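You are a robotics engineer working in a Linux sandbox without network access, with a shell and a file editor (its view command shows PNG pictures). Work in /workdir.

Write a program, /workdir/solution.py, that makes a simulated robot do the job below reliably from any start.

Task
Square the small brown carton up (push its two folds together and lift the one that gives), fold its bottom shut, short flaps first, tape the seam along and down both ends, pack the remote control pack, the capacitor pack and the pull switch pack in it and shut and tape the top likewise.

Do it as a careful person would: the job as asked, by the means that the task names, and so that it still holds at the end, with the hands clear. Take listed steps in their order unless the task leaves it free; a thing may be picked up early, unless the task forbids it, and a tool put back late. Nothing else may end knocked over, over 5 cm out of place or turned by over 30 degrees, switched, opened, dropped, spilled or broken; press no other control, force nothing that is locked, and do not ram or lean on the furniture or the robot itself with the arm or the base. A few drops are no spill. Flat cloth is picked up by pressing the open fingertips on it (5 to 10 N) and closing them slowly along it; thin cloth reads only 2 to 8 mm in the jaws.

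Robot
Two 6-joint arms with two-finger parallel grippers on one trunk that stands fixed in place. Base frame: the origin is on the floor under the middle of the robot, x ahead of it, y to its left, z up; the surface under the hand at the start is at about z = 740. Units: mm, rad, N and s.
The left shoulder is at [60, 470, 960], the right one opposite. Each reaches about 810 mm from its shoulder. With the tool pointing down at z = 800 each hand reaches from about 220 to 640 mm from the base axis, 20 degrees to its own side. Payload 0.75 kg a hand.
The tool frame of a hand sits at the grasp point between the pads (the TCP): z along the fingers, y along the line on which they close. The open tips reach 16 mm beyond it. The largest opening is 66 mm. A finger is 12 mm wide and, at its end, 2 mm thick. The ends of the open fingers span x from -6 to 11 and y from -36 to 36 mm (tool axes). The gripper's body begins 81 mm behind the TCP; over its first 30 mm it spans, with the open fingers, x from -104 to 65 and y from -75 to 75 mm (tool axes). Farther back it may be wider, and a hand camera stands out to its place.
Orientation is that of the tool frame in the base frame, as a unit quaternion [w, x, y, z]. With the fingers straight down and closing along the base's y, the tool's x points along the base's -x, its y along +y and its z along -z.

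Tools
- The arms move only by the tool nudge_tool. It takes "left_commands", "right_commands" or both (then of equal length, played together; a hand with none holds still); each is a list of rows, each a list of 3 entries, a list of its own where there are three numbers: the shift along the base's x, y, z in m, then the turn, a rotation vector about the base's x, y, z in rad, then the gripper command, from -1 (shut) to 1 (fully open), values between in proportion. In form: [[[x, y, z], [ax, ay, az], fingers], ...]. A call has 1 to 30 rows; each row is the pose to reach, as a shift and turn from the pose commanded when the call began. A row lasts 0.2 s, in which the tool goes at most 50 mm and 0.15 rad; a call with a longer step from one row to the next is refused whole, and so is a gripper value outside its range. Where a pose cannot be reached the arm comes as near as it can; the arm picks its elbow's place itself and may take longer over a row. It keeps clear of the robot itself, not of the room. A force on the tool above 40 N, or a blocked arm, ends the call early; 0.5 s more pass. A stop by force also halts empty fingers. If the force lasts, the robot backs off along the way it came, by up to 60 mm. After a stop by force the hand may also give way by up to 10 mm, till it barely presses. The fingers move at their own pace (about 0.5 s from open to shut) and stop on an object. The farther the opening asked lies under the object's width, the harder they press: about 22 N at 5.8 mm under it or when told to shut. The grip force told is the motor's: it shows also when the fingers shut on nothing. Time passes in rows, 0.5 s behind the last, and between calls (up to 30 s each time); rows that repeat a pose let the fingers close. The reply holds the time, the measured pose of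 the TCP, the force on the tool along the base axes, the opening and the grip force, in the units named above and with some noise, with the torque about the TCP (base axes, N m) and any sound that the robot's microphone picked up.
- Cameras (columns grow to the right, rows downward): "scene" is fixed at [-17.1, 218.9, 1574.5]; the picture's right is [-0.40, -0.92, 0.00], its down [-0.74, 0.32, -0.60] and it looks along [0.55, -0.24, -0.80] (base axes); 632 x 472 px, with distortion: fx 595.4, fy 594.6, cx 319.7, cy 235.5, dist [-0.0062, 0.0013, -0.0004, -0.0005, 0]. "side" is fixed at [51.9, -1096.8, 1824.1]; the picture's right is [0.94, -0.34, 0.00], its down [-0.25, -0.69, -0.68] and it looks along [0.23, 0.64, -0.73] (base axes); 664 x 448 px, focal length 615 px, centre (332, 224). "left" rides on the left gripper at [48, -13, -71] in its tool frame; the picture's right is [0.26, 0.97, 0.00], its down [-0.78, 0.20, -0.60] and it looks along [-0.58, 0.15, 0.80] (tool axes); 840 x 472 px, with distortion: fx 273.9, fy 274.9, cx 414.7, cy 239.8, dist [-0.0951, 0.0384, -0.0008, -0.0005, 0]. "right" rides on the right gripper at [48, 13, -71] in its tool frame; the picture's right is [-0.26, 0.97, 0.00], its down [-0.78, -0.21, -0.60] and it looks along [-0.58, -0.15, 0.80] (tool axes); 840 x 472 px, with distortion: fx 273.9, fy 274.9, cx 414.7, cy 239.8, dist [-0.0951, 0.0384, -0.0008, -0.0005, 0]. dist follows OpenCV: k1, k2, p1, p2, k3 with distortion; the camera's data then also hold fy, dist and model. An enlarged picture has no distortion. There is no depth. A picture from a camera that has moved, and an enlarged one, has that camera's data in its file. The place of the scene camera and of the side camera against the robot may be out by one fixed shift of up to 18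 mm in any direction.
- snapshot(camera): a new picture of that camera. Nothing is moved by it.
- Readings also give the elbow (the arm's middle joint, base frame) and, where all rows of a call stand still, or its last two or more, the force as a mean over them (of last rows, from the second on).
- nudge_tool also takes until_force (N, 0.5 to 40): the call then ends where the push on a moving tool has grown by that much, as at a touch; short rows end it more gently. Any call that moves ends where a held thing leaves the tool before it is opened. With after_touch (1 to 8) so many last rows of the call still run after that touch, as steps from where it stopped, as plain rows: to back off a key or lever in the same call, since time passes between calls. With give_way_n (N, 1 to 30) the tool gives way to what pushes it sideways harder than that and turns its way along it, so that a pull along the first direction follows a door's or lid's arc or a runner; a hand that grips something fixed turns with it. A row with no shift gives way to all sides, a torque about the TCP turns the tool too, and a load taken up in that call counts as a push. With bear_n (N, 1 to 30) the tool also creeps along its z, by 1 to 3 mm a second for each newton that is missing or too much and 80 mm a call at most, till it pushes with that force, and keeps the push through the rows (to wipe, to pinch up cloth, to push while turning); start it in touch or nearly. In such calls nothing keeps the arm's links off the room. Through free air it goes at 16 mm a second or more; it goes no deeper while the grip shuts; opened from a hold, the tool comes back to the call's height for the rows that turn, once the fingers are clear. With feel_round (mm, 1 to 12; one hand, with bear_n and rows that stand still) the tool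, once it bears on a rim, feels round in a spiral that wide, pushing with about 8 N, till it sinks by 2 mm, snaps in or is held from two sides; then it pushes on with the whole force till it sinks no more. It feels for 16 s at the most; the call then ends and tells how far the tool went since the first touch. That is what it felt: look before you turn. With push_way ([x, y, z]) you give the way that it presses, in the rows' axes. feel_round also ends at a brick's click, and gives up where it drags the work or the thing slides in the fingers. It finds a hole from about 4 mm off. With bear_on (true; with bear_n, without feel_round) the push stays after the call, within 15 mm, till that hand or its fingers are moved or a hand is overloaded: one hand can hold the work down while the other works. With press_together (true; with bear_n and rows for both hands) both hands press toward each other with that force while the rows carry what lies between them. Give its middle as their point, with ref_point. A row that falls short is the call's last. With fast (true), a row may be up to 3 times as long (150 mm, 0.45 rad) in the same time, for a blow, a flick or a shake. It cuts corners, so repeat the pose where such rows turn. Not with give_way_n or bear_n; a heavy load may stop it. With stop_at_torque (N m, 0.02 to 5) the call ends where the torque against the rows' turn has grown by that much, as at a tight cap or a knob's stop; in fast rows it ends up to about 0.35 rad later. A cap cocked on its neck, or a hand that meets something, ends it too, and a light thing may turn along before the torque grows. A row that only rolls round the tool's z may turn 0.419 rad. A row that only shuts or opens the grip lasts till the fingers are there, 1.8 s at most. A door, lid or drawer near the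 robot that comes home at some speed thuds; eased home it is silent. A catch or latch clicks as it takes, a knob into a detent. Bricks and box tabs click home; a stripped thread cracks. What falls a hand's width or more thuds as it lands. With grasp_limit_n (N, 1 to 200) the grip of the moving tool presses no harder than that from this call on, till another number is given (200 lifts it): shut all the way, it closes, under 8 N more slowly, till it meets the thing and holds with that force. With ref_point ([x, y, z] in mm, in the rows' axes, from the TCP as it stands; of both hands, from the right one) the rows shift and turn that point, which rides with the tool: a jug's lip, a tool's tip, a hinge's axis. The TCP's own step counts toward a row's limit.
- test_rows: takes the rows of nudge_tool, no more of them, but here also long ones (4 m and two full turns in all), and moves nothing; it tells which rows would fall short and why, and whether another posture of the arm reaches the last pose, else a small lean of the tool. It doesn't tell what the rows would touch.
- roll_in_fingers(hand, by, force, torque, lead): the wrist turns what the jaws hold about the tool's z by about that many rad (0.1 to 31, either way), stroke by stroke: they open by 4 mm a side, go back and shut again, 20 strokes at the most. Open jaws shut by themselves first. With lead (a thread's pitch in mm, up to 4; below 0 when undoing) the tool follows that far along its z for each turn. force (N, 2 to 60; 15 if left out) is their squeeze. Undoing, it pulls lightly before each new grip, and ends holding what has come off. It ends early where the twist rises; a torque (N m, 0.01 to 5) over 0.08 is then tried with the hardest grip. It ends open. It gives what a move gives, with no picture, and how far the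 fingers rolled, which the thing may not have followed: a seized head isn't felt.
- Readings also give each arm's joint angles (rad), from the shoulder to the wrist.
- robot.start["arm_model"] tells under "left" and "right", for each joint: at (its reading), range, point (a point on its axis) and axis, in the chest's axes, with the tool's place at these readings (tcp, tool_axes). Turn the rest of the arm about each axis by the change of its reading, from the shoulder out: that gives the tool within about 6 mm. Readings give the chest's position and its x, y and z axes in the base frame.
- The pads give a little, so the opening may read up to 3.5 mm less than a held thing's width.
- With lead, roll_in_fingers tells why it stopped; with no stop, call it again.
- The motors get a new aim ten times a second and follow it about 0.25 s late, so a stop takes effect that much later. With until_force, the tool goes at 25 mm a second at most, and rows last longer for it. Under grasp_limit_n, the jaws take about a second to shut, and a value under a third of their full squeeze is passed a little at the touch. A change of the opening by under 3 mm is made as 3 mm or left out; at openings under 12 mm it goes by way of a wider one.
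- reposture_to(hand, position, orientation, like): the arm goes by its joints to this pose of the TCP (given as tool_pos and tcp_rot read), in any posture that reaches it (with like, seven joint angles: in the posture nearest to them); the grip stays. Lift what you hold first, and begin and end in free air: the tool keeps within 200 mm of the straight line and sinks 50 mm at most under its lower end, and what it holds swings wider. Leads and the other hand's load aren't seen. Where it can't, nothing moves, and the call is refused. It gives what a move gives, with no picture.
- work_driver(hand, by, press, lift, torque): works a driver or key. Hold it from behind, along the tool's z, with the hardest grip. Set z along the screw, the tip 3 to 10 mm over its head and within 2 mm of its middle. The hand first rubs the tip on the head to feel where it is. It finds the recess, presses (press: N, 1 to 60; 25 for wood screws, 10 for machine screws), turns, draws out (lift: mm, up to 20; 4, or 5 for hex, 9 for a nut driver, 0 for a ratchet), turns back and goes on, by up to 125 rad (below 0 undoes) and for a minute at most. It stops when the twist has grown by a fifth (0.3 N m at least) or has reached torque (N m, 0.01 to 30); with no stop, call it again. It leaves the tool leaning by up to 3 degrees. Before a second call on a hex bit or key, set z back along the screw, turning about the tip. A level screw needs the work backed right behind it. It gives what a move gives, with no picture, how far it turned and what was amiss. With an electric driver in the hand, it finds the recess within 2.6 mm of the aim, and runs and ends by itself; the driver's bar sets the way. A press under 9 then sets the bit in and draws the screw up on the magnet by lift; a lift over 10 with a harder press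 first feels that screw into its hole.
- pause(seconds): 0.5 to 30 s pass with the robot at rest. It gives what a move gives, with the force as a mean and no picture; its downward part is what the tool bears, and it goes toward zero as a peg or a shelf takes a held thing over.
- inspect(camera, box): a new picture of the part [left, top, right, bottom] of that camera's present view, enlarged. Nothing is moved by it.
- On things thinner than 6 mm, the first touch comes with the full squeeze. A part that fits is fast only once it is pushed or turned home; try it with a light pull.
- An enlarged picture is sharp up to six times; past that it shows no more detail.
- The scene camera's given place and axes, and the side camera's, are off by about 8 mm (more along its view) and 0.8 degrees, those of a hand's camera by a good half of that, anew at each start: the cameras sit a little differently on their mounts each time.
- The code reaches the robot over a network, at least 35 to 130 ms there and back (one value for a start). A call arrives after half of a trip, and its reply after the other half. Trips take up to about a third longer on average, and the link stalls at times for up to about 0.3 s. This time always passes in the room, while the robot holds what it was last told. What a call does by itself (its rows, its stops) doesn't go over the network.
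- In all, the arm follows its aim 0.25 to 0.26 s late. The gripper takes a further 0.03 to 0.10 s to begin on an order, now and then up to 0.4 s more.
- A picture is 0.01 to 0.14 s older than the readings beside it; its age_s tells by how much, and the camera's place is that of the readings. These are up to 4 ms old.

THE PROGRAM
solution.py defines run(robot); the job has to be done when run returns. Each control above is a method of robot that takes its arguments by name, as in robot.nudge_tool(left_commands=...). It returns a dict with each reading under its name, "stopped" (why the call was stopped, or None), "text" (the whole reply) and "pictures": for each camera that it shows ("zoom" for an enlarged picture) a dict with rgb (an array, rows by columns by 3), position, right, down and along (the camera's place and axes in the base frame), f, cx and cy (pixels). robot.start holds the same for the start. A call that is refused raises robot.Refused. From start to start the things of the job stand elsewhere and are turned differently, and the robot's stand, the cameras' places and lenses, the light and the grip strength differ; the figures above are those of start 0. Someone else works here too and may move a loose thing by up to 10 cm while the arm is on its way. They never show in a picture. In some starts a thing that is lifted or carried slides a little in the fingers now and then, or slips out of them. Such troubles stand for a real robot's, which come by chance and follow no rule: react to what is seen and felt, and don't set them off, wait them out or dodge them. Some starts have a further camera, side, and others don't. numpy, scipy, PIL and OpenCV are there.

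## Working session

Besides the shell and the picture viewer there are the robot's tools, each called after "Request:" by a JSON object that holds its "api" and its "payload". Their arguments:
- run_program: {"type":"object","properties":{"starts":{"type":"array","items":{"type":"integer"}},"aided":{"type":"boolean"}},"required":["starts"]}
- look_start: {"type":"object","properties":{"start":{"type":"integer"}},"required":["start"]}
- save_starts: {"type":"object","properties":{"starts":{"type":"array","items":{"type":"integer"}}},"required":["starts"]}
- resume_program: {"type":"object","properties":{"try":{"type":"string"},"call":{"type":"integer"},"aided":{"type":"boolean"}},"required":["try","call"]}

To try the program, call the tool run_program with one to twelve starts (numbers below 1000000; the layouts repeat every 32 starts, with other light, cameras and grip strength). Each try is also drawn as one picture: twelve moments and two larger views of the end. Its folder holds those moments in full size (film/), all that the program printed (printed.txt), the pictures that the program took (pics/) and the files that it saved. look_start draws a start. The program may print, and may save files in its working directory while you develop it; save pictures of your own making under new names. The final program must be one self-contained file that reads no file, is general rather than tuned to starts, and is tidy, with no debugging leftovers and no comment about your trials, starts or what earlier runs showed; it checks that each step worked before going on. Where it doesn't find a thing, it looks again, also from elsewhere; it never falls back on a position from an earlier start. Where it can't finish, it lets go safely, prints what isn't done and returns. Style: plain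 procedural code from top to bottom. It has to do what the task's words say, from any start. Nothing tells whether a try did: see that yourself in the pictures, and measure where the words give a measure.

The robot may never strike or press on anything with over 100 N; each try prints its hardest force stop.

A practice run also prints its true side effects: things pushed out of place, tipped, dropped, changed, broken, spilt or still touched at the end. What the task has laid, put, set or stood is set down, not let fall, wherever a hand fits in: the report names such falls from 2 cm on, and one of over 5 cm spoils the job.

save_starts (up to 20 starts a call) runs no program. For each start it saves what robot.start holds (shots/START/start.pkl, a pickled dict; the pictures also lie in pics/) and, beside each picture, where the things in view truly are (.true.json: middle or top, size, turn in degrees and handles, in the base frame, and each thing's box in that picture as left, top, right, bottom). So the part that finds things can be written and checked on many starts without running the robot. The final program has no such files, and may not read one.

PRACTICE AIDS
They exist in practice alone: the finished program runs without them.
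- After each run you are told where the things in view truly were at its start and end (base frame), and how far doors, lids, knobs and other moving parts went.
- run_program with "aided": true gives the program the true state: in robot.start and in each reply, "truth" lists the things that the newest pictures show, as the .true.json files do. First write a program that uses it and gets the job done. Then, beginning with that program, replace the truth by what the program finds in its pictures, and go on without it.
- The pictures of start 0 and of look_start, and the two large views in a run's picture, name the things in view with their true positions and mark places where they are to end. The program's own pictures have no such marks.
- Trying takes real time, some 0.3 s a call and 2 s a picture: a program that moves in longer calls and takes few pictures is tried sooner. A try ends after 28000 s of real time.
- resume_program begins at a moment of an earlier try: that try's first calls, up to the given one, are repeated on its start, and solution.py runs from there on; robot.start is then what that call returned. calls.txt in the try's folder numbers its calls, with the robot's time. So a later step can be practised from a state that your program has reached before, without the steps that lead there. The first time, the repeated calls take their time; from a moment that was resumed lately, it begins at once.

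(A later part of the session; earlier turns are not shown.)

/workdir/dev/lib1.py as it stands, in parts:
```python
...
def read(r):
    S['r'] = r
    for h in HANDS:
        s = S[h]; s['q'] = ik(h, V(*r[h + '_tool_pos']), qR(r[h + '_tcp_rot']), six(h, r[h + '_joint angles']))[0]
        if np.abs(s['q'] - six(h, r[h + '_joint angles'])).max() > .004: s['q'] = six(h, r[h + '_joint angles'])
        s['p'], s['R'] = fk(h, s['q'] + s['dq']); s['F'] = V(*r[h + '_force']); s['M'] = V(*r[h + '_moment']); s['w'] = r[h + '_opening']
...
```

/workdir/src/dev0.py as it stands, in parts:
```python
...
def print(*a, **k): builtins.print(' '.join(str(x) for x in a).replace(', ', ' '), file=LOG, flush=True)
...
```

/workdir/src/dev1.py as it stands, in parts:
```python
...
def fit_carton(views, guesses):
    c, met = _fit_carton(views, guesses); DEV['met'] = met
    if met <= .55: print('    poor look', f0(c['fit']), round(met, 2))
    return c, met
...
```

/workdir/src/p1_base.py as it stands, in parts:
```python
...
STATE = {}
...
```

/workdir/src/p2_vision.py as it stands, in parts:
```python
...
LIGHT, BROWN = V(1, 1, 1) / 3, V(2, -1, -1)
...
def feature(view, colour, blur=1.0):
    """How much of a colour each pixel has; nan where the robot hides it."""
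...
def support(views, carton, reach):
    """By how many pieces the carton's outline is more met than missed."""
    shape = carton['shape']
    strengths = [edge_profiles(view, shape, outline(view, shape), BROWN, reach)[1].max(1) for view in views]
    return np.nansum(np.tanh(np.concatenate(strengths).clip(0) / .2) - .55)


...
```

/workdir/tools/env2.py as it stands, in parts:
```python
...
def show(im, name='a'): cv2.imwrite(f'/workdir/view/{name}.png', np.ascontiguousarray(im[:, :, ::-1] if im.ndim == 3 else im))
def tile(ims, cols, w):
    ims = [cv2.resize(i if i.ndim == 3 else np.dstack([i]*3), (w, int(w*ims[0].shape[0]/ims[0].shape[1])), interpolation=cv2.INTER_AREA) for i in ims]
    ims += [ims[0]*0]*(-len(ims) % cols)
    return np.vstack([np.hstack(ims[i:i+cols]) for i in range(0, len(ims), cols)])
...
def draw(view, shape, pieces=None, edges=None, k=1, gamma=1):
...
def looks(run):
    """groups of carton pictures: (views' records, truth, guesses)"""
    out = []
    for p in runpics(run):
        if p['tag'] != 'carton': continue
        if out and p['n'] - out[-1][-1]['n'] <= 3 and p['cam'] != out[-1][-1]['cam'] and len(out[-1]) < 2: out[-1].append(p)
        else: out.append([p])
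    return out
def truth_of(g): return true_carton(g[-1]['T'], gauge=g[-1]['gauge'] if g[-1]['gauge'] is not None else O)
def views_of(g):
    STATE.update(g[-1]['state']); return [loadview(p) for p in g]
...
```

Request:
{"api": "run_program", "payload": {"starts": [0,14,19,24,5,17], "aided": true}}

```text
start 0: the program ran to its end; ended at 630 s after 360 calls; force stops 0; side effects: none; picture: runs/070_start0/film.png
truly, at the start (base frame, mm): small brown carton middle [415.0, 64.0, 742.0], turned -75.0 degrees; remote control pack middle [645.0, -129.0, 755.0], turned -82.0 degrees; small brown carton inside top [372.0, 52.0, 818.0], turned -75.0 degrees; capacitor pack middle [635.0, -303.0, 759.0], turned -115.0 degrees; pull switch pack middle [533.0, -262.0, 757.0], turned -92.0 degrees; small brown carton left bottom flap middle [324.0, 76.0, 748.0], turned to 0.0 degrees (shut 90.0, open 0.0); small brown carton left wall middle [406.0, 98.0, 748.0], turned to 2.0 degrees (shut 90.0, open 0.0); small brown carton front bottom flap middle [329.0, 41.0, 742.0], turned to 0.0 degrees (shut 90.0, open 0.0); small brown carton left top flap middle [488.0, 119.0, 748.0], turned to 0.0 degrees (shut 90.0, open 0.0); small brown carton front top flap middle [500.0, 87.0, 742.0], turned to 0.0 degrees (shut 90.0, open 0.0); small brown carton back bottom flap middle [368.0, -104.0, 751.0], turned to 0.0 degrees (shut 90.0, open 0.0); small brown carton back wall middle [453.0, -81.0, 751.0], turned to 178.0 degrees (shut 90.0, open 0.0); small brown carton right bottom flap middle [380.0, -137.0, 744.0], turned to -0.0 degrees (shut 90.0, open 0.0); small brown carton right wall middle [463.0, -115.0, 744.0], turned to 2.0 degrees (shut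 90.0, open 0.0); red tape gun middle [422.0, 311.0, 769.0], turned 9.0 degrees; small brown carton back top flap middle [539.0, -58.0, 751.0], turned to 0.0 degrees (shut 90.0, open 0.0)
truly, at the end (base frame, mm): small brown carton middle [430.0, -37.0, 792.0], turned -87.0 degrees; remote control pack middle [645.0, -129.0, 755.0], turned -82.0 degrees; small brown carton inside top [354.0, -40.0, 748.0], turned -87.0 degrees; capacitor pack middle [635.0, -303.0, 759.0], turned -115.0 degrees; pull switch pack middle [533.0, -262.0, 757.0], turned -92.0 degrees; small brown carton right top flap middle [359.0, -152.0, 877.0], turned to 0.0 degrees (shut 90.0, open 0.0); red tape gun middle [422.0, 310.0, 769.0], turned 9.0 degrees; small brown carton left top flap middle [348.0, 71.0, 877.0], turned to -0.0 degrees (shut 90.0, open 0.0); small brown carton right wall middle [359.0, -152.0, 792.0], turned to 90.0 degrees (shut 90.0, open 0.0); small brown carton left wall middle [348.0, 71.0, 792.0], turned to 90.0 degrees (shut 90.0, open 0.0); small brown carton back top flap middle [240.0, -46.0, 852.0], turned to -77.0 degrees (shut 90.0, open 0.0); small brown carton right bottom flap middle [358.0, -114.0, 746.0], turned to 90.0 degrees (shut 90.0, open 0.0); small brown carton front top flap middle [468.0, -35.0, 850.0], turned to -79.8 degrees (shut 90.0, open 0.0); small brown carton back wall middle [277.0, -44.0, 792.0], turned to 90.0 degrees (shut 90.0, open 0.0); small brown carton left bottom flap middle [350.0, 33.0, 746.0], turned to 90.0 degrees (shut 90.0, open 0.0); small brown carton back bottom flap middle [315.0, -42.0, 742.0], turned to 90.3 degrees (shut 90.0, open 0.0)
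truly, parts that move: small brown carton left bottom flap turns from 90 (shut) to 0 (open) degrees: 0 at the start, 0 to 141 on the way, 90 at the end; small brown carton left wall turns from 90 (shut) to 0 (open) degrees: 2 at the start, 2 to 135 on the way, 90 at the end; small brown carton front bottom flap turns from 90 (shut) to 0 (open) degrees: 0 at the start, 0 to 90.4 on the way, 90.3 at the end; small brown carton left top flap turns from 90 (shut) to 0 (open) degrees: 0 at the start, 0 to 0 on the way, -0 at the end; small brown carton front top flap turns from 90 (shut) to 0 (open) degrees: 0 at the start, -134.8 to 0.5 on the way, -79.8 at the end; small brown carton back bottom flap turns from 90 (shut) to 0 (open) degrees: 0 at the start, 0 to 90.4 on the way, 90.3 at the end; small brown carton back wall turns from 90 (shut) to 0 (open) degrees: 178 at the start, 45 to 178 on the way, 90 at the end; small brown carton right bottom flap turns from 90 (shut) to 0 (open) degrees: -0 at the start, -1.4 to 140.9 on the way, 90 at the end

start 14: the program ran to its end; ended at 854 s after 429 calls; force stops 0; side effects: remote control pack was let fall 2 cm into its place; picture: runs/070_start14/film.png
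truly, at the start (base frame, mm): remote control pack middle [494.0, -55.0, 755.0], turned -92.0 degrees; small brown carton inside top [308.0, 140.0, 818.0], turned -106.0 degrees; capacitor pack middle [550.0, -231.0, 759.0], turned -118.0 degrees; pull switch pack middle [453.0, -231.0, 757.0], turned -88.0 degrees; small brown carton back top flap middle [396.0, -41.0, 751.0], turned to 0.0 degrees (shut 90.0, open 0.0); red tape gun middle [354.0, 345.0, 769.0], turned 0.0 degrees; small brown carton back wall middle [310.0, -17.0, 751.0], turned to 178.0 degrees (shut 90.0, open 0.0); small brown carton left wall middle [360.0, 161.0, 748.0], turned to 2.0 degrees (shut 90.0, open 0.0); small brown carton left top flap middle [442.0, 139.0, 748.0], turned to 0.0 degrees (shut 90.0, open 0.0); small brown carton left bottom flap middle [278.0, 184.0, 748.0], turned to 0.0 degrees (shut 90.0, open 0.0); small brown carton front top flap middle [436.0, 104.0, 742.0], turned to 0.0 degrees (shut 90.0, open 0.0); small brown carton right bottom flap middle [219.0, -28.0, 744.0], turned to -0.0 degrees (shut 90.0, open 0.0); small brown carton front bottom flap middle [265.0, 151.0, 742.0], turned to 0.0 degrees (shut 90.0, open 0.0); small brown carton back bottom flap middle [225.0, 7.0, 751.0], turned to 0.0 degrees (shut 90.0, open 0.0); carton leaflet middle [720.0, 42.0, 873.0], turned -86.0 degrees; blue plug middle [554.0, -458.0, 746.0], turned 179.0 degrees
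truly, at the end (base frame, mm): small brown carton middle [383.0, -32.0, 792.0], turned -139.0 degrees; remote control pack middle [375.0, 17.0, 762.0], turned -139.0 degrees; small brown carton inside top [333.0, 26.0, 748.0], turned -139.0 degrees; capacitor pack middle [353.0, 88.0, 766.0], turned -137.0 degrees; pull switch pack middle [283.0, 35.0, 764.0], turned -138.0 degrees; red tape gun middle [353.0, 345.0, 769.0], turned 0.0 degrees; small brown carton left top flap middle [387.0, 74.0, 839.0], turned to 90.0 degrees (shut 90.0, open 0.0); small brown carton back top flap middle [305.0, 54.0, 843.0], turned to 90.3 degrees (shut 90.0, open 0.0); small brown carton left wall middle [416.0, 99.0, 792.0], turned to 89.1 degrees (shut 90.0, open 0.0); small brown carton back wall middle [280.0, 82.0, 792.0], turned to 90.9 degrees (shut 90.0, open 0.0); small brown carton right top flap middle [276.0, -23.0, 839.0], turned to 90.0 degrees (shut 90.0, open 0.0); small brown carton front top flap middle [358.0, -3.0, 843.0], turned to 90.3 degrees (shut 90.0, open 0.0); small brown carton right wall middle [248.0, -48.0, 792.0], turned to 89.1 degrees (shut 90.0, open 0.0); small brown carton left bottom flap middle [387.0, 74.0, 745.0], turned to 89.7 degrees (shut 90.0, open 0.0); blue plug middle [554.0, -458.0, 746.0], turned 179.0 degrees; small brown carton back bottom flap middle [305.0, 54.0, 742.0], turned to 90.0 degrees (shut 90.0, open 0.0)
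truly, parts that move: small brown carton back top flap turns from 90 (shut) to 0 (open) degrees: 0 at the start, -129.1 to 90.4 on the way, 90.3 at the end; small brown carton back wall turns from 90 (shut) to 0 (open) degrees: 178 at the start, 45 to 178 on the way, 90.9 at the end; small brown carton left wall turns from 90 (shut) to 0 (open) degrees: 2 at the start, 2 to 135 on the way, 89.1 at the end; small brown carton left top flap turns from 90 (shut) to 0 (open) degrees: 0 at the start, -1.7 to 134.4 on the way, 90 at the end; small brown carton left bottom flap turns from 90 (shut) to 0 (open) degrees: 0 at the start, -0.4 to 141.1 on the way, 89.7 at the end; small brown carton front top flap turns from 90 (shut) to 0 (open) degrees: 0 at the start, -135.2 to 90.4 on the way, 90.3 at the end; small brown carton right bottom flap turns from 90 (shut) to 0 (open) degrees: -0 at the start, -1.4 to 141.1 on the way, 89.7 at the end; small brown carton front bottom flap turns from 90 (shut) to 0 (open) degrees: 0 at the start, 0 to 90.4 on the way, 90 at the end

start 19: the program ran to its end; ended at 419 s after 204 calls; force stops 0; side effects: none; picture: runs/070_start19/film.png
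truly, at the start (base frame, mm): small brown carton middle [432.0, 70.0, 742.0], turned -120.0 degrees; remote control pack middle [653.0, -92.0, 755.0], turned -109.0 degrees; small brown carton inside top [393.0, 92.0, 818.0], turned -120.0 degrees; capacitor pack middle [623.0, -253.0, 759.0], turned -83.0 degrees; pull switch pack middle [515.0, -290.0, 757.0], turned -105.0 degrees; small brown carton right top flap middle [414.0, -133.0, 744.0], turned to -0.0 degrees (shut 90.0, open 0.0); small brown carton back top flap middle [435.0, -104.0, 751.0], turned to 0.0 degrees (shut 90.0, open 0.0); small brown carton left bottom flap middle [376.0, 142.0, 748.0], turned to 0.0 degrees (shut 90.0, open 0.0); small brown carton right wall middle [340.0, -91.0, 744.0], turned to 2.0 degrees (shut 90.0, open 0.0); small brown carton front bottom flap middle [355.0, 114.0, 742.0], turned to 0.0 degrees (shut 90.0, open 0.0); small brown carton back wall middle [358.0, -60.0, 751.0], turned to 178.0 degrees (shut 90.0, open 0.0); small brown carton left wall middle [449.0, 100.0, 748.0], turned to 2.0 degrees (shut 90.0, open 0.0); small brown carton right bottom flap middle [267.0, -49.0, 744.0], turned to -0.0 degrees (shut 90.0, open 0.0); small brown carton back bottom flap middle [281.0, -17.0, 751.0], turned to 0.0 degrees (shut 90.0, open 0.0); red tape gun middle [452.0, 322.0, 769.0], turned -5.0 degrees; small brown carton left top flap middle [523.0, 58.0, 748.0], turned to 0.0 degrees (shut 90.0, open 0.0)
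truly, at the end (base frame, mm): small brown carton middle [265.0, -72.0, 866.0], turned -91.0 degrees; remote control pack middle [653.0, -92.0, 755.0], turned -109.0 degrees; small brown carton inside top [342.0, -73.0, 911.0], turned -91.0 degrees; capacitor pack middle [623.0, -253.0, 759.0], turned -83.0 degrees; pull switch pack middle [515.0, -290.0, 757.0], turned -105.0 degrees; small brown carton right bottom flap middle [341.0, -147.0, 912.0], turned to 91.3 degrees (shut 90.0, open 0.0); small brown carton right wall middle [341.0, -185.0, 866.0], turned to 90.1 degrees (shut 90.0, open 0.0); small brown carton front bottom flap middle [304.0, -73.0, 917.0], turned to 90.4 degrees (shut 90.0, open 0.0); small brown carton back bottom flap middle [381.0, -74.0, 917.0], turned to 90.4 degrees (shut 90.0, open 0.0); small brown carton right top flap middle [341.0, -185.0, 782.0], turned to -0.0 degrees (shut 90.0, open 0.0); red tape gun middle [453.0, 321.0, 769.0], turned -6.0 degrees; small brown carton back wall middle [419.0, -74.0, 866.0], turned to 89.9 degrees (shut 90.0, open 0.0); small brown carton left wall middle [344.0, 39.0, 866.0], turned to 90.1 degrees (shut 90.0, open 0.0); small brown carton left bottom flap middle [343.0, 0.0, 912.0], turned to 91.3 degrees (shut 90.0, open 0.0); small brown carton front top flap middle [266.0, -72.0, 778.0], turned to 1.0 degrees (shut 90.0, open 0.0); small brown carton back top flap middle [419.0, -74.0, 778.0], turned to -0.3 degrees (shut 90.0, open 0.0)
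truly, parts that move: small brown carton right top flap turns from 90 (shut) to 0 (open) degrees: -0 at the start, -0 to -0 on the way, -0 at the end; small brown carton back top flap turns from 90 (shut) to 0 (open) degrees: 0 at the start, -0.5 to 4.6 on the way, -0.3 at the end; small brown carton left bottom flap turns from 90 (shut) to 0 (open) degrees: 0 at the start, 0 to 140.9 on the way, 91.3 at the end; small brown carton right wall turns from 90 (shut) to 0 (open) degrees: 2 at the start, 2 to 135 on the way, 90.1 at the end; small brown carton front bottom flap turns from 90 (shut) to 0 (open) degrees: 0 at the start, -1.4 to 90.5 on the way, 90.4 at the end; small brown carton back wall turns from 90 (shut) to 0 (open) degrees: 178 at the start, 45 to 178 on the way, 89.9 at the end; small brown carton left wall turns from 90 (shut) to 0 (open) degrees: 2 at the start, 2 to 135 on the way, 90.1 at the end; small brown carton right bottom flap turns from 90 (shut) to 0 (open) degrees: -0 at the start, -1.1 to 141.2 on the way, 91.3 at the end

start 24: the program ran to its end; ended at 883 s after 447 calls; force stops 0; side effects: none; picture: runs/070_start24/film.png
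truly, at the start (base frame, mm): small brown carton middle [378.0, 115.0, 742.0], turned -90.0 degrees; remote control pack middle [573.0, -40.0, 755.0], turned -91.0 degrees; small brown carton inside top [333.0, 115.0, 818.0], turned -90.0 degrees; capacitor pack middle [573.0, -215.0, 759.0], turned -88.0 degrees; pull switch pack middle [483.0, -225.0, 757.0], turned -91.0 degrees; small brown carton left bottom flap middle [293.0, 150.0, 748.0], turned to 0.0 degrees (shut 90.0, open 0.0); small brown carton left wall middle [378.0, 150.0, 748.0], turned to 2.0 degrees (shut 90.0, open 0.0); small brown carton front bottom flap middle [289.0, 115.0, 742.0], turned to 0.0 degrees (shut 90.0, open 0.0); small brown carton back bottom flap middle [289.0, -35.0, 751.0], turned to 0.0 degrees (shut 90.0, open 0.0); small brown carton right bottom flap middle [293.0, -70.0, 744.0], turned to -0.0 degrees (shut 90.0, open 0.0); small brown carton back wall middle [378.0, -35.0, 751.0], turned to 178.0 degrees (shut 90.0, open 0.0); small brown carton left top flap middle [463.0, 150.0, 748.0], turned to 0.0 degrees (shut 90.0, open 0.0); small brown carton right wall middle [378.0, -70.0, 744.0], turned to 2.0 degrees (shut 90.0, open 0.0); small brown carton front top flap middle [467.0, 115.0, 742.0], turned to 0.0 degrees (shut 90.0, open 0.0); small brown carton back top flap middle [467.0, -35.0, 751.0], turned to 0.0 degrees (shut 90.0, open 0.0); small brown carton right top flap middle [463.0, -70.0, 744.0], turned to -0.0 degrees (shut 90.0, open 0.0)
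truly, at the end (base frame, mm): small brown carton middle [376.0, -34.0, 792.0], turned -138.0 degrees; remote control pack middle [362.0, 11.0, 762.0], turned -141.0 degrees; small brown carton inside top [325.0, 23.0, 748.0], turned -138.0 degrees; capacitor pack middle [345.0, 84.0, 766.0], turned -137.0 degrees; pull switch pack middle [273.0, 28.0, 764.0], turned -137.0 degrees; red tape gun middle [418.0, 354.0, 769.0], turned 10.0 degrees; small brown carton left top flap middle [380.0, 71.0, 839.0], turned to 90.8 degrees (shut 90.0, open 0.0); small brown carton back top flap middle [298.0, 51.0, 843.0], turned to 90.4 degrees (shut 90.0, open 0.0); small brown carton left wall middle [408.0, 97.0, 792.0], turned to 89.0 degrees (shut 90.0, open 0.0); small brown carton back wall middle [272.0, 79.0, 792.0], turned to 91.0 degrees (shut 90.0, open 0.0); small brown carton right top flap middle [269.0, -26.0, 838.0], turned to 91.0 degrees (shut 90.0, open 0.0); small brown carton front top flap middle [351.0, -5.0, 843.0], turned to 90.4 degrees (shut 90.0, open 0.0); small brown carton right wall middle [241.0, -52.0, 792.0], turned to 89.0 degrees (shut 90.0, open 0.0); small brown carton left bottom flap middle [380.0, 71.0, 745.0], turned to 89.7 degrees (shut 90.0, open 0.0); small brown carton back bottom flap middle [298.0, 51.0, 742.0], turned to 90.0 degrees (shut 90.0, open 0.0); small brown carton right bottom flap middle [269.0, -26.0, 745.0], turned to 89.7 degrees (shut 90.0, open 0.0)
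truly, parts that move: small brown carton left bottom flap turns from 90 (shut) to 0 (open) degrees: 0 at the start, 0 to 141.3 on the way, 89.7 at the end; small brown carton left wall turns from 90 (shut) to 0 (open) degrees: 2 at the start, 2 to 135 on the way, 89 at the end; small brown carton front bottom flap turns from 90 (shut) to 0 (open) degrees: 0 at the start, -2.6 to 90.5 on the way, 90 at the end; small brown carton back bottom flap turns from 90 (shut) to 0 (open) degrees: 0 at the start, -5.1 to 90.5 on the way, 90 at the end; small brown carton right bottom flap turns from 90 (shut) to 0 (open) degrees: -0 at the start, -2.6 to 141.6 on the way, 89.7 at the end; small brown carton back wall turns from 90 (shut) to 0 (open) degrees: 178 at the start, 45 to 178 on the way, 91 at the end; small brown carton left top flap turns from 90 (shut) to 0 (open) degrees: 0 at the start, -2.7 to 134.5 on the way, 90.8 at the end; small brown carton right wall turns from 90 (shut) to 0 (open) degrees: 2 at the start, 2 to 135 on the way, 89 at the end

start 5: the program ran to its end; ended at 878 s after 437 calls; force stops 0; side effects: none; picture: runs/070_start5/film.png
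truly, at the start (base frame, mm): small brown carton middle [325.0, 88.0, 742.0], turned -89.0 degrees; remote control pack middle [506.0, -50.0, 755.0], turned -89.0 degrees; small brown carton inside top [281.0, 87.0, 818.0], turned -89.0 degrees; capacitor pack middle [541.0, -272.0, 759.0], turned -97.0 degrees; pull switch pack middle [444.0, -271.0, 757.0], turned -91.0 degrees; small brown carton back wall middle [327.0, -62.0, 751.0], turned to 178.0 degrees (shut 90.0, open 0.0); small brown carton left wall middle [325.0, 123.0, 748.0], turned to 2.0 degrees (shut 90.0, open 0.0); small brown carton back bottom flap middle [238.0, -63.0, 751.0], turned to 0.0 degrees (shut 90.0, open 0.0); small brown carton back top flap middle [416.0, -61.0, 751.0], turned to 0.0 degrees (shut 90.0, open 0.0); small brown carton left top flap middle [410.0, 124.0, 748.0], turned to 0.0 degrees (shut 90.0, open 0.0); small brown carton left bottom flap middle [240.0, 122.0, 748.0], turned to 0.0 degrees (shut 90.0, open 0.0); small brown carton front top flap middle [414.0, 89.0, 742.0], turned to 0.0 degrees (shut 90.0, open 0.0); small brown carton front bottom flap middle [236.0, 86.0, 742.0], turned to 0.0 degrees (shut 90.0, open 0.0); red tape gun middle [336.0, 307.0, 769.0], turned 7.0 degrees
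truly, at the end (base frame, mm): small brown carton middle [375.0, -36.0, 792.0], turned -140.0 degrees; remote control pack middle [365.0, 12.0, 762.0], turned -140.0 degrees; small brown carton inside top [326.0, 23.0, 748.0], turned -140.0 degrees; capacitor pack middle [348.0, 83.0, 766.0], turned -138.0 degrees; pull switch pack middle [275.0, 30.0, 764.0], turned -140.0 degrees; red tape gun middle [330.0, 310.0, 769.0], turned 7.0 degrees; small brown carton left top flap middle [382.0, 69.0, 839.0], turned to 90.0 degrees (shut 90.0, open 0.0); small brown carton back top flap middle [300.0, 52.0, 843.0], turned to 90.3 degrees (shut 90.0, open 0.0); small brown carton left wall middle [411.0, 94.0, 792.0], turned to 89.3 degrees (shut 90.0, open 0.0); small brown carton back wall middle [275.0, 81.0, 792.0], turned to 90.7 degrees (shut 90.0, open 0.0); small brown carton right top flap middle [268.0, -24.0, 839.0], turned to 90.0 degrees (shut 90.0, open 0.0); small brown carton front top flap middle [350.0, -7.0, 843.0], turned to 90.3 degrees (shut 90.0, open 0.0); small brown carton right wall middle [239.0, -49.0, 792.0], turned to 89.3 degrees (shut 90.0, open 0.0); small brown carton left bottom flap middle [382.0, 69.0, 745.0], turned to 89.7 degrees (shut 90.0, open 0.0); small brown carton back bottom flap middle [300.0, 52.0, 742.0], turned to 90.0 degrees (shut 90.0, open 0.0); blue plug middle [554.0, -508.0, 746.0], turned 179.0 degrees
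truly, parts that move: small brown carton back wall turns from 90 (shut) to 0 (open) degrees: 178 at the start, 45 to 178 on the way, 90.7 at the end; small brown carton left wall turns from 90 (shut) to 0 (open) degrees: 2 at the start, 2 to 135 on the way, 89.3 at the end; small brown carton back bottom flap turns from 90 (shut) to 0 (open) degrees: 0 at the start, 0 to 90.5 on the way, 90 at the end; small brown carton back top flap turns from 90 (shut) to 0 (open) degrees: 0 at the start, -129 to 90.4 on the way, 90.3 at the end; small brown carton left top flap turns from 90 (shut) to 0 (open) degrees: 0 at the start, -2.6 to 134.4 on the way, 90 at the end; small brown carton left bottom flap turns from 90 (shut) to 0 (open) degrees: 0 at the start, 0 to 140.9 on the way, 89.7 at the end; small brown carton front top flap turns from 90 (shut) to 0 (open) degrees: 0 at the start, -135.3 to 90.4 on the way, 90.3 at the end; small brown carton front bottom flap turns from 90 (shut) to 0 (open) degrees: 0 at the start, 0 to 90.5 on the way, 90 at the end

start 17: the program ran to its end; ended at 667 s after 343 calls; force stops 0; side effects: none; picture: runs/070_start17/film.png
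truly, at the start (base frame, mm): remote control pack middle [599.0, -56.0, 755.0], turned -77.0 degrees; small brown carton inside top [363.0, 139.0, 818.0], turned -110.0 degrees; capacitor pack middle [602.0, -240.0, 759.0], turned -60.0 degrees; pull switch pack middle [476.0, -211.0, 757.0], turned -94.0 degrees; small brown carton left bottom flap middle [337.0, 186.0, 748.0], turned to 0.0 degrees (shut 90.0, open 0.0); small brown carton front bottom flap middle [321.0, 154.0, 742.0], turned to 0.0 degrees (shut 90.0, open 0.0); small brown carton left wall middle [417.0, 157.0, 748.0], turned to 2.0 degrees (shut 90.0, open 0.0); small brown carton back bottom flap middle [270.0, 13.0, 751.0], turned to 0.0 degrees (shut 90.0, open 0.0); small brown carton back wall middle [354.0, -17.0, 751.0], turned to 178.0 degrees (shut 90.0, open 0.0); small brown carton left top flap middle [497.0, 128.0, 748.0], turned to 0.0 degrees (shut 90.0, open 0.0); small brown carton front top flap middle [488.0, 94.0, 742.0], turned to 0.0 degrees (shut 90.0, open 0.0); small brown carton right bottom flap middle [262.0, -21.0, 744.0], turned to -0.0 degrees (shut 90.0, open 0.0); small brown carton right wall middle [342.0, -50.0, 744.0], turned to 2.0 degrees (shut 90.0, open 0.0); small brown carton back top flap middle [437.0, -47.0, 751.0], turned to 0.0 degrees (shut 90.0, open 0.0); small brown carton right top flap middle [421.0, -79.0, 744.0], turned to -0.0 degrees (shut 90.0, open 0.0); red tape gun middle [421.0, 384.0, 769.0], turned 14.0 degrees
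truly, at the end (base frame, mm): small brown carton middle [437.0, -53.0, 792.0], turned -94.0 degrees; remote control pack middle [599.0, -56.0, 755.0], turned -77.0 degrees; small brown carton inside top [361.0, -48.0, 748.0], turned -94.0 degrees; capacitor pack middle [602.0, -240.0, 759.0], turned -60.0 degrees; pull switch pack middle [476.0, -211.0, 757.0], turned -94.0 degrees; small brown carton right top flap middle [353.0, -161.0, 877.0], turned to -1.0 degrees (shut 90.0, open 0.0); small brown carton right wall middle [353.0, -161.0, 792.0], turned to 89.1 degrees (shut 90.0, open 0.0); red tape gun middle [421.0, 383.0, 769.0], turned 14.0 degrees; small brown carton left top flap middle [368.0, 62.0, 877.0], turned to 0.7 degrees (shut 90.0, open 0.0); small brown carton back top flap middle [246.0, -42.0, 851.0], turned to -78.7 degrees (shut 90.0, open 0.0); small brown carton right bottom flap middle [355.0, -123.0, 746.0], turned to 89.8 degrees (shut 90.0, open 0.0); small brown carton front top flap middle [475.0, -56.0, 848.0], turned to -82.4 degrees (shut 90.0, open 0.0); small brown carton left wall middle [368.0, 62.0, 792.0], turned to 89.1 degrees (shut 90.0, open 0.0); small brown carton back wall middle [284.0, -45.0, 792.0], turned to 90.9 degrees (shut 90.0, open 0.0); small brown carton back bottom flap middle [322.0, -48.0, 742.0], turned to 90.1 degrees (shut 90.0, open 0.0); small brown carton front bottom flap middle [399.0, -51.0, 742.0], turned to 90.1 degrees (shut 90.0, open 0.0)
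truly, parts that move: small brown carton left bottom flap turns from 90 (shut) to 0 (open) degrees: 0 at the start, 0 to 141.7 on the way, 89.8 at the end; small brown carton front bottom flap turns from 90 (shut) to 0 (open) degrees: 0 at the start, -1.5 to 90.4 on the way, 90.1 at the end; small brown carton left wall turns from 90 (shut) to 0 (open) degrees: 2 at the start, 2 to 135 on the way, 89.1 at the end; small brown carton back bottom flap turns from 90 (shut) to 0 (open) degrees: 0 at the start, -1.8 to 90.3 on the way, 90.1 at the end; small brown carton back wall turns from 90 (shut) to 0 (open) degrees: 178 at the start, 45 to 178 on the way, 90.9 at the end; small brown carton left top flap turns from 90 (shut) to 0 (open) degrees: 0 at the start, 0 to 1.8 on the way, 0.7 at the end; small brown carton front top flap turns from 90 (shut) to 0 (open) degrees: 0 at the start, -136.8 to 0.6 on the way, -82.4 at the end; small brown carton right bottom flap turns from 90 (shut) to 0 (open) degrees: -0 at the start, -2.4 to 141.6 on the way, 89.8 at the end
```

```bash
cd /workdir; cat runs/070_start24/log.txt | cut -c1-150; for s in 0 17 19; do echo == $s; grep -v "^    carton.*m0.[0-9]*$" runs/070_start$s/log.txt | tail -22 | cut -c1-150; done
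```

```text
survey [380 41 89] gauge [1.6 1.2 -1.0] edge 195 [7 0 1] [-2 -2 0] [-3 -3 5] [-3 -2 -2]
01 slide_flat call 38 t 60 [355 20 90]
    carton [358 22 90 2 0 1 -2 1] m0.95
02 open_carton call 53 t 88 0
    carton [357 -53 90 93 -2 3 -1 -1] m0.84
03 quarter_turn call 75 t 143 0 90 0 0 20
    carton [361 -52 90 89 0 -3 1 2] m0.77
04 drag call 92 t 179 [334 25 42]
    carton [333 22 43 90 -4 0 -1 1] m0.75
05 fold_short_flaps call 110 t 210 0
    carton [328 22 41 87 -6 84 -3 84] m0.73
06 fold_long_flaps call 126 t 256
    carton [328 17 40 91 90 90 90 90] m0.73
07 take_gun call 139 t 283
    gun   beta 47 pry 0.0 lean 0.0 tcp [-46.0 -18.0 -11.0] roller [135 30 128]
    true  beta 46 pry -1.2 lean -1.3 tcp [-53.5 -16.4 -16.2] roller [146 27 128]
08 run_tape call 155 t 313
09 put_gun_back call 170 t 355
    carton [325 21 40 90 86 90 85 90] m0.67
10 shove call 182 t 383 [355 -60 90]
    carton [350 -59 89 90 88 90 82 90] m0.76
11 quarter_turn call 191 t 404 90 0 90 0 20
    carton [349 -58 89 90 90 90 89 90] m0.86
12 quarter_turn call 208 t 437 0 -90 90 30 25
    carton [347 -57 88 90 1 -3 1 0] m0.80
13 drag call 225 t 472 [362 -40 90]
    carton [363 -41 90 90 2 -4 1 1] m0.82
14 spread_long_flaps call 243 t 498
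    carton [360 -38 93 90 -79 -4 -72 -2] m0.76
15 drag call 259 t 529 [300 10 90]
    carton [302 9 90 89 -80 -3 -75 -3] m0.87
16 pack call 277 t 559 remote control pack
While trying to pack the remote control pack: the right arm cannot reach [ 511. -105. 1031.]
17 back_off call 283 t 571
    carton [301 8 90 89 -80 -3 -75 -2] m0.85
18 pack call 293 t 580 remote control pack
    carton [308 8 91 89 -80 -3 -75 -2] m0.88
19 pack call 312 t 612 capacitor pack
    carton [302 7 91 89 -80 -2 -74 -3] m0.89
20 pack call 332 t 644 pull switch pack
    carton [295 0 89 89 -79 -1 -75 -3] m0.91
21 drag call 351 t 675 [334 25 42]
    carton [333 24 40 90 -79 -1 -75 0] m0.70
22 fold_short_flaps call 369 t 703 0
    carton [332 23 41 91 -79 83 -76 80] m0.86
23 fold_long_flaps call 386 t 748
    carton [326 23 41 92 89 90 89 90] m0.91
24 take_gun call 400 t 780
    gun   beta 47 pry 0.0 lean 0.0 tcp [-46.0 -18.0 -11.0] roller [135 30 128]
    true  beta 48 pry -1.4 lean 0.3 tcp [-50.6 -17.2 -13.0] roller [138 26 132]
25 run_tape call 417 t 810
26 put_gun_back call 433 t 853
    carton [325 23 41 91 86 90 86 90] m0.90
END call 447 t 883 real 992
== 0
15 back_off call 246 t 500
16 pack call 256 t 508 remote control pack
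While trying to pack the remote control pack: the right arm cannot reach [ 541. -163. 1043.]
17 back_off call 262 t 518
18 pack call 272 t 527 remote control pack
While trying to pack the remote control pack: the right arm cannot reach [ 541. -163. 1043.]
19 back_off call 278 t 537
20 pack call 288 t 546 remote control pack
While trying to pack the remote control pack: the right arm cannot reach [ 541. -163. 1043.]
21 back_off call 294 t 556
22 pack call 304 t 565 remote control pack
While trying to pack the remote control pack: the right arm cannot reach [ 541. -163. 1043.]
23 back_off call 310 t 575
24 pack call 320 t 583 remote control pack
While trying to pack the remote control pack: the right arm cannot reach [ 541. -163. 1043.]
25 back_off call 326 t 594
26 pack call 336 t 602 remote control pack
While trying to pack the remote control pack: the right arm cannot reach [ 541. -163. 1043.]
27 back_off call 342 t 612
Stopped: could not pack the remote control pack. Not done: pack the three packs shut and tape its top.
28 back_off call 352 t 621
END call 360 t 630 real 675
== 17
09 put_gun_back call 171 t 348
    poor look [335 21 40 90 87 90 83 90] 0.43
    poor look [335 22 40 89 83 90 80 90] 0.52
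10 shove call 191 t 386 [355 -40 90]
    poor look [302 -46 94 89 82 90 86 90] 0.46
11 quarter_turn call 204 t 412 90 0 90 0 20
12 quarter_turn call 221 t 443 0 -90 90 30 25
13 spread_long_flaps call 238 t 476
    carton [366 -42 99 91 -80 -2 -1 0] m0.71 | off [2 -2 0 0 -1 -2 76 0] dz 0
14 drag call 254 t 507 [362 -40 90]
    carton [360 -41 89 92 -79 -3 7 1] m0.70 | off [1 -2 0 1 1 -2 84 0] dz 0
15 spread_long_flaps call 271 t 530
    carton [361 -43 89 92 -81 -3 9 1] m0.73 | off [1 -2 0 1 1 -2 88 0] dz 0
16 spread_long_flaps call 287 t 563
    carton [361 -46 88 91 -82 -2 9 1] m0.75 | off [2 -2 0 0 1 -1 87 0] dz 0
17 spread_long_flaps call 303 t 594
    carton [362 -48 88 91 -82 -3 5 1] m0.73 | off [2 -2 0 1 0 -2 84 0] dz 0
18 spread_long_flaps call 319 t 626
    carton [364 -50 87 91 -82 -3 4 1] m0.79 | off [2 -2 0 0 0 -2 83 0] dz 0
Stopped: could not spread the long flaps. Not done: pack the three packs shut and tape its top.
19 back_off call 335 t 658
END call 343 t 667 real 731
== 19
survey [399 8 60] gauge [4.2 3.2 -0.2] edge 243 [0 0 1] [-1 -2 0] [1 0 2] [0 -1 0]
01 slide_flat call 42 t 70 [353 10 90]
02 open_carton call 57 t 96 0
03 quarter_turn call 78 t 150 0 90 0 0 20
04 drag call 95 t 185 [338 25 42]
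05 fold_short_flaps call 113 t 215 0
06 fold_long_flaps call 129 t 260
07 take_gun call 142 t 288
    gun   beta 47 pry 0.0 lean 0.0 tcp [-46.0 -18.0 -11.0] roller [135 30 128]
    true  beta 46 pry -0.1 lean -2.1 tcp [-54.7 -17.7 -16.2] roller [147 29 129]
08 run_tape call 158 t 317
09 put_gun_back call 173 t 359
10 shove call 186 t 388 [353 -70 90]
    poor look [302 -70 90 90 85 90 85 90] 0.46
Stopped: the right arm cannot reach [ 259. -183. 1088.]. Not done: turn it over pack the three packs shut and tape its top.
11 back_off call 196 t 410
END call 204 t 419 real 511
```

View /workdir/runs/070_start24/film.png

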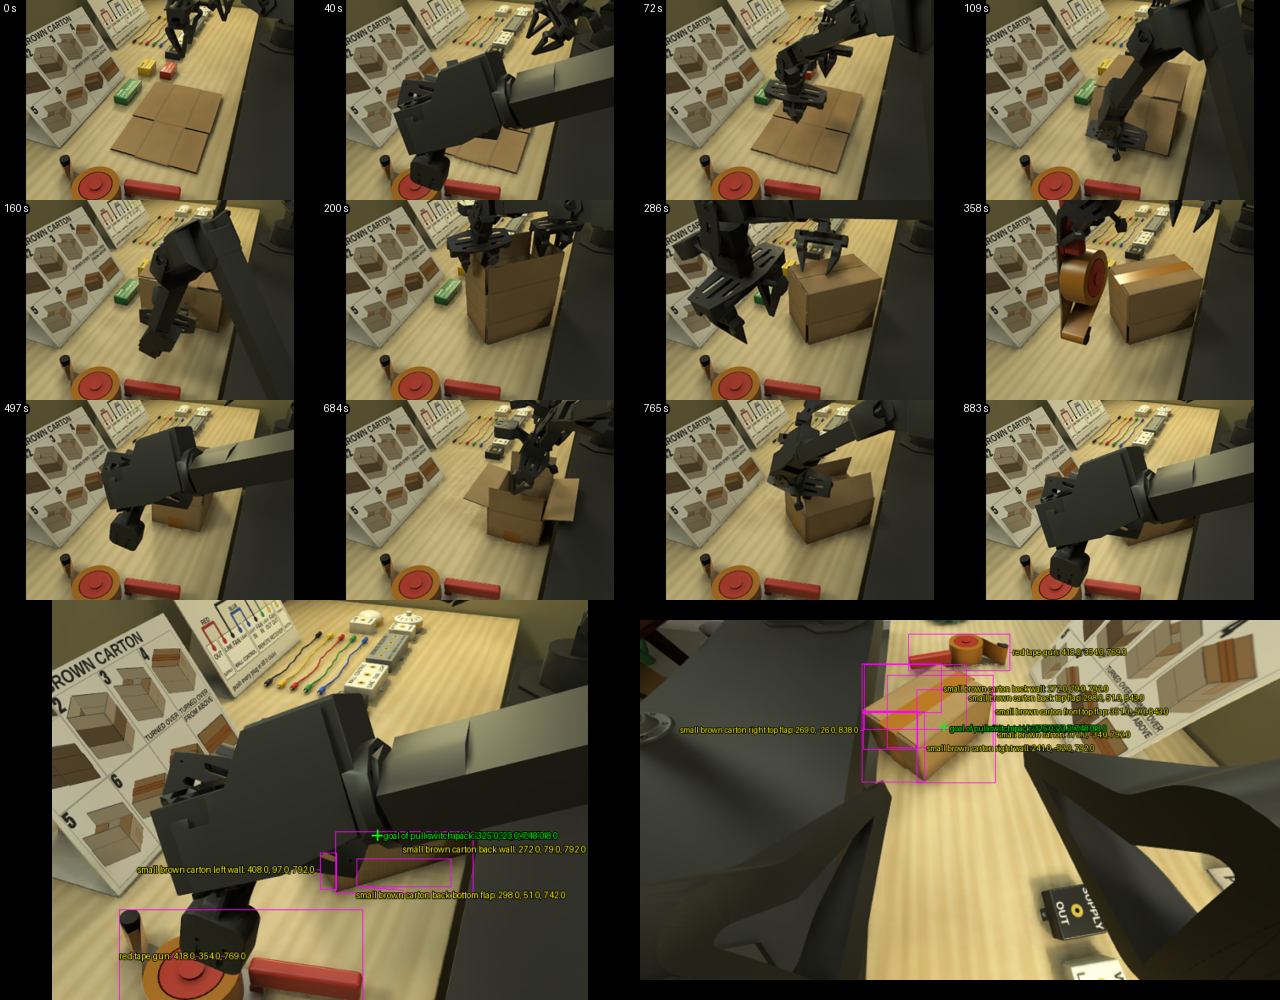

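```bash
cd /workdir; cat > /tmp/t1.py <<'E'
exec(open('/workdir/tools/env2.py').read())
ims=[]
for run,step in (('070_start17','put_gun_back'),('070_start17','spread_long_flaps'),('070_start19','shove')):
  for g in looks(run):
    if g[0]['step']!=step: continue
    t=truth_of(g); views=views_of(g); c,met=fit_carton(views,STATE['guesses'])
    print(run,g[0]['n'],t['fit'].round(),(c['fit']-t['fit']).round(),met, support(views,t,3), support(views,c,3))
    ims+=[draw(v,c['shape'])[0:360,150:690] for v in views]
    ims+=[np.uint8(np.clip(np.nan_to_num(feature(v,BROWN))-.2,0,1)*255)[0:360,150:690] for v in views]
    break
show(tile(ims,4,360))
E
python3 /tmp/t1.py
```

```text
070_start17 181 [334.  24.  40.  89.  90.  90.  90.  90.] [ 1. -3.  0.  1. -4. -0. -8. -0.] 0.4339622641509434 3.146762 -9.362936
070_start17 251 [364. -40.  99.  91. -79.  -0. -77.   0.] [ 2. -2. -0.  0. -1. -2. 76.  0.] 0.7058823529411765 12.681245 18.895842
070_start19 192 [346. -70.  89.  90.  90.  91.  90.  91.] [-44.   0.   1.  -0.  -5.  -1.  -6.  -1.] 0.456 25.71419 -8.589021
```

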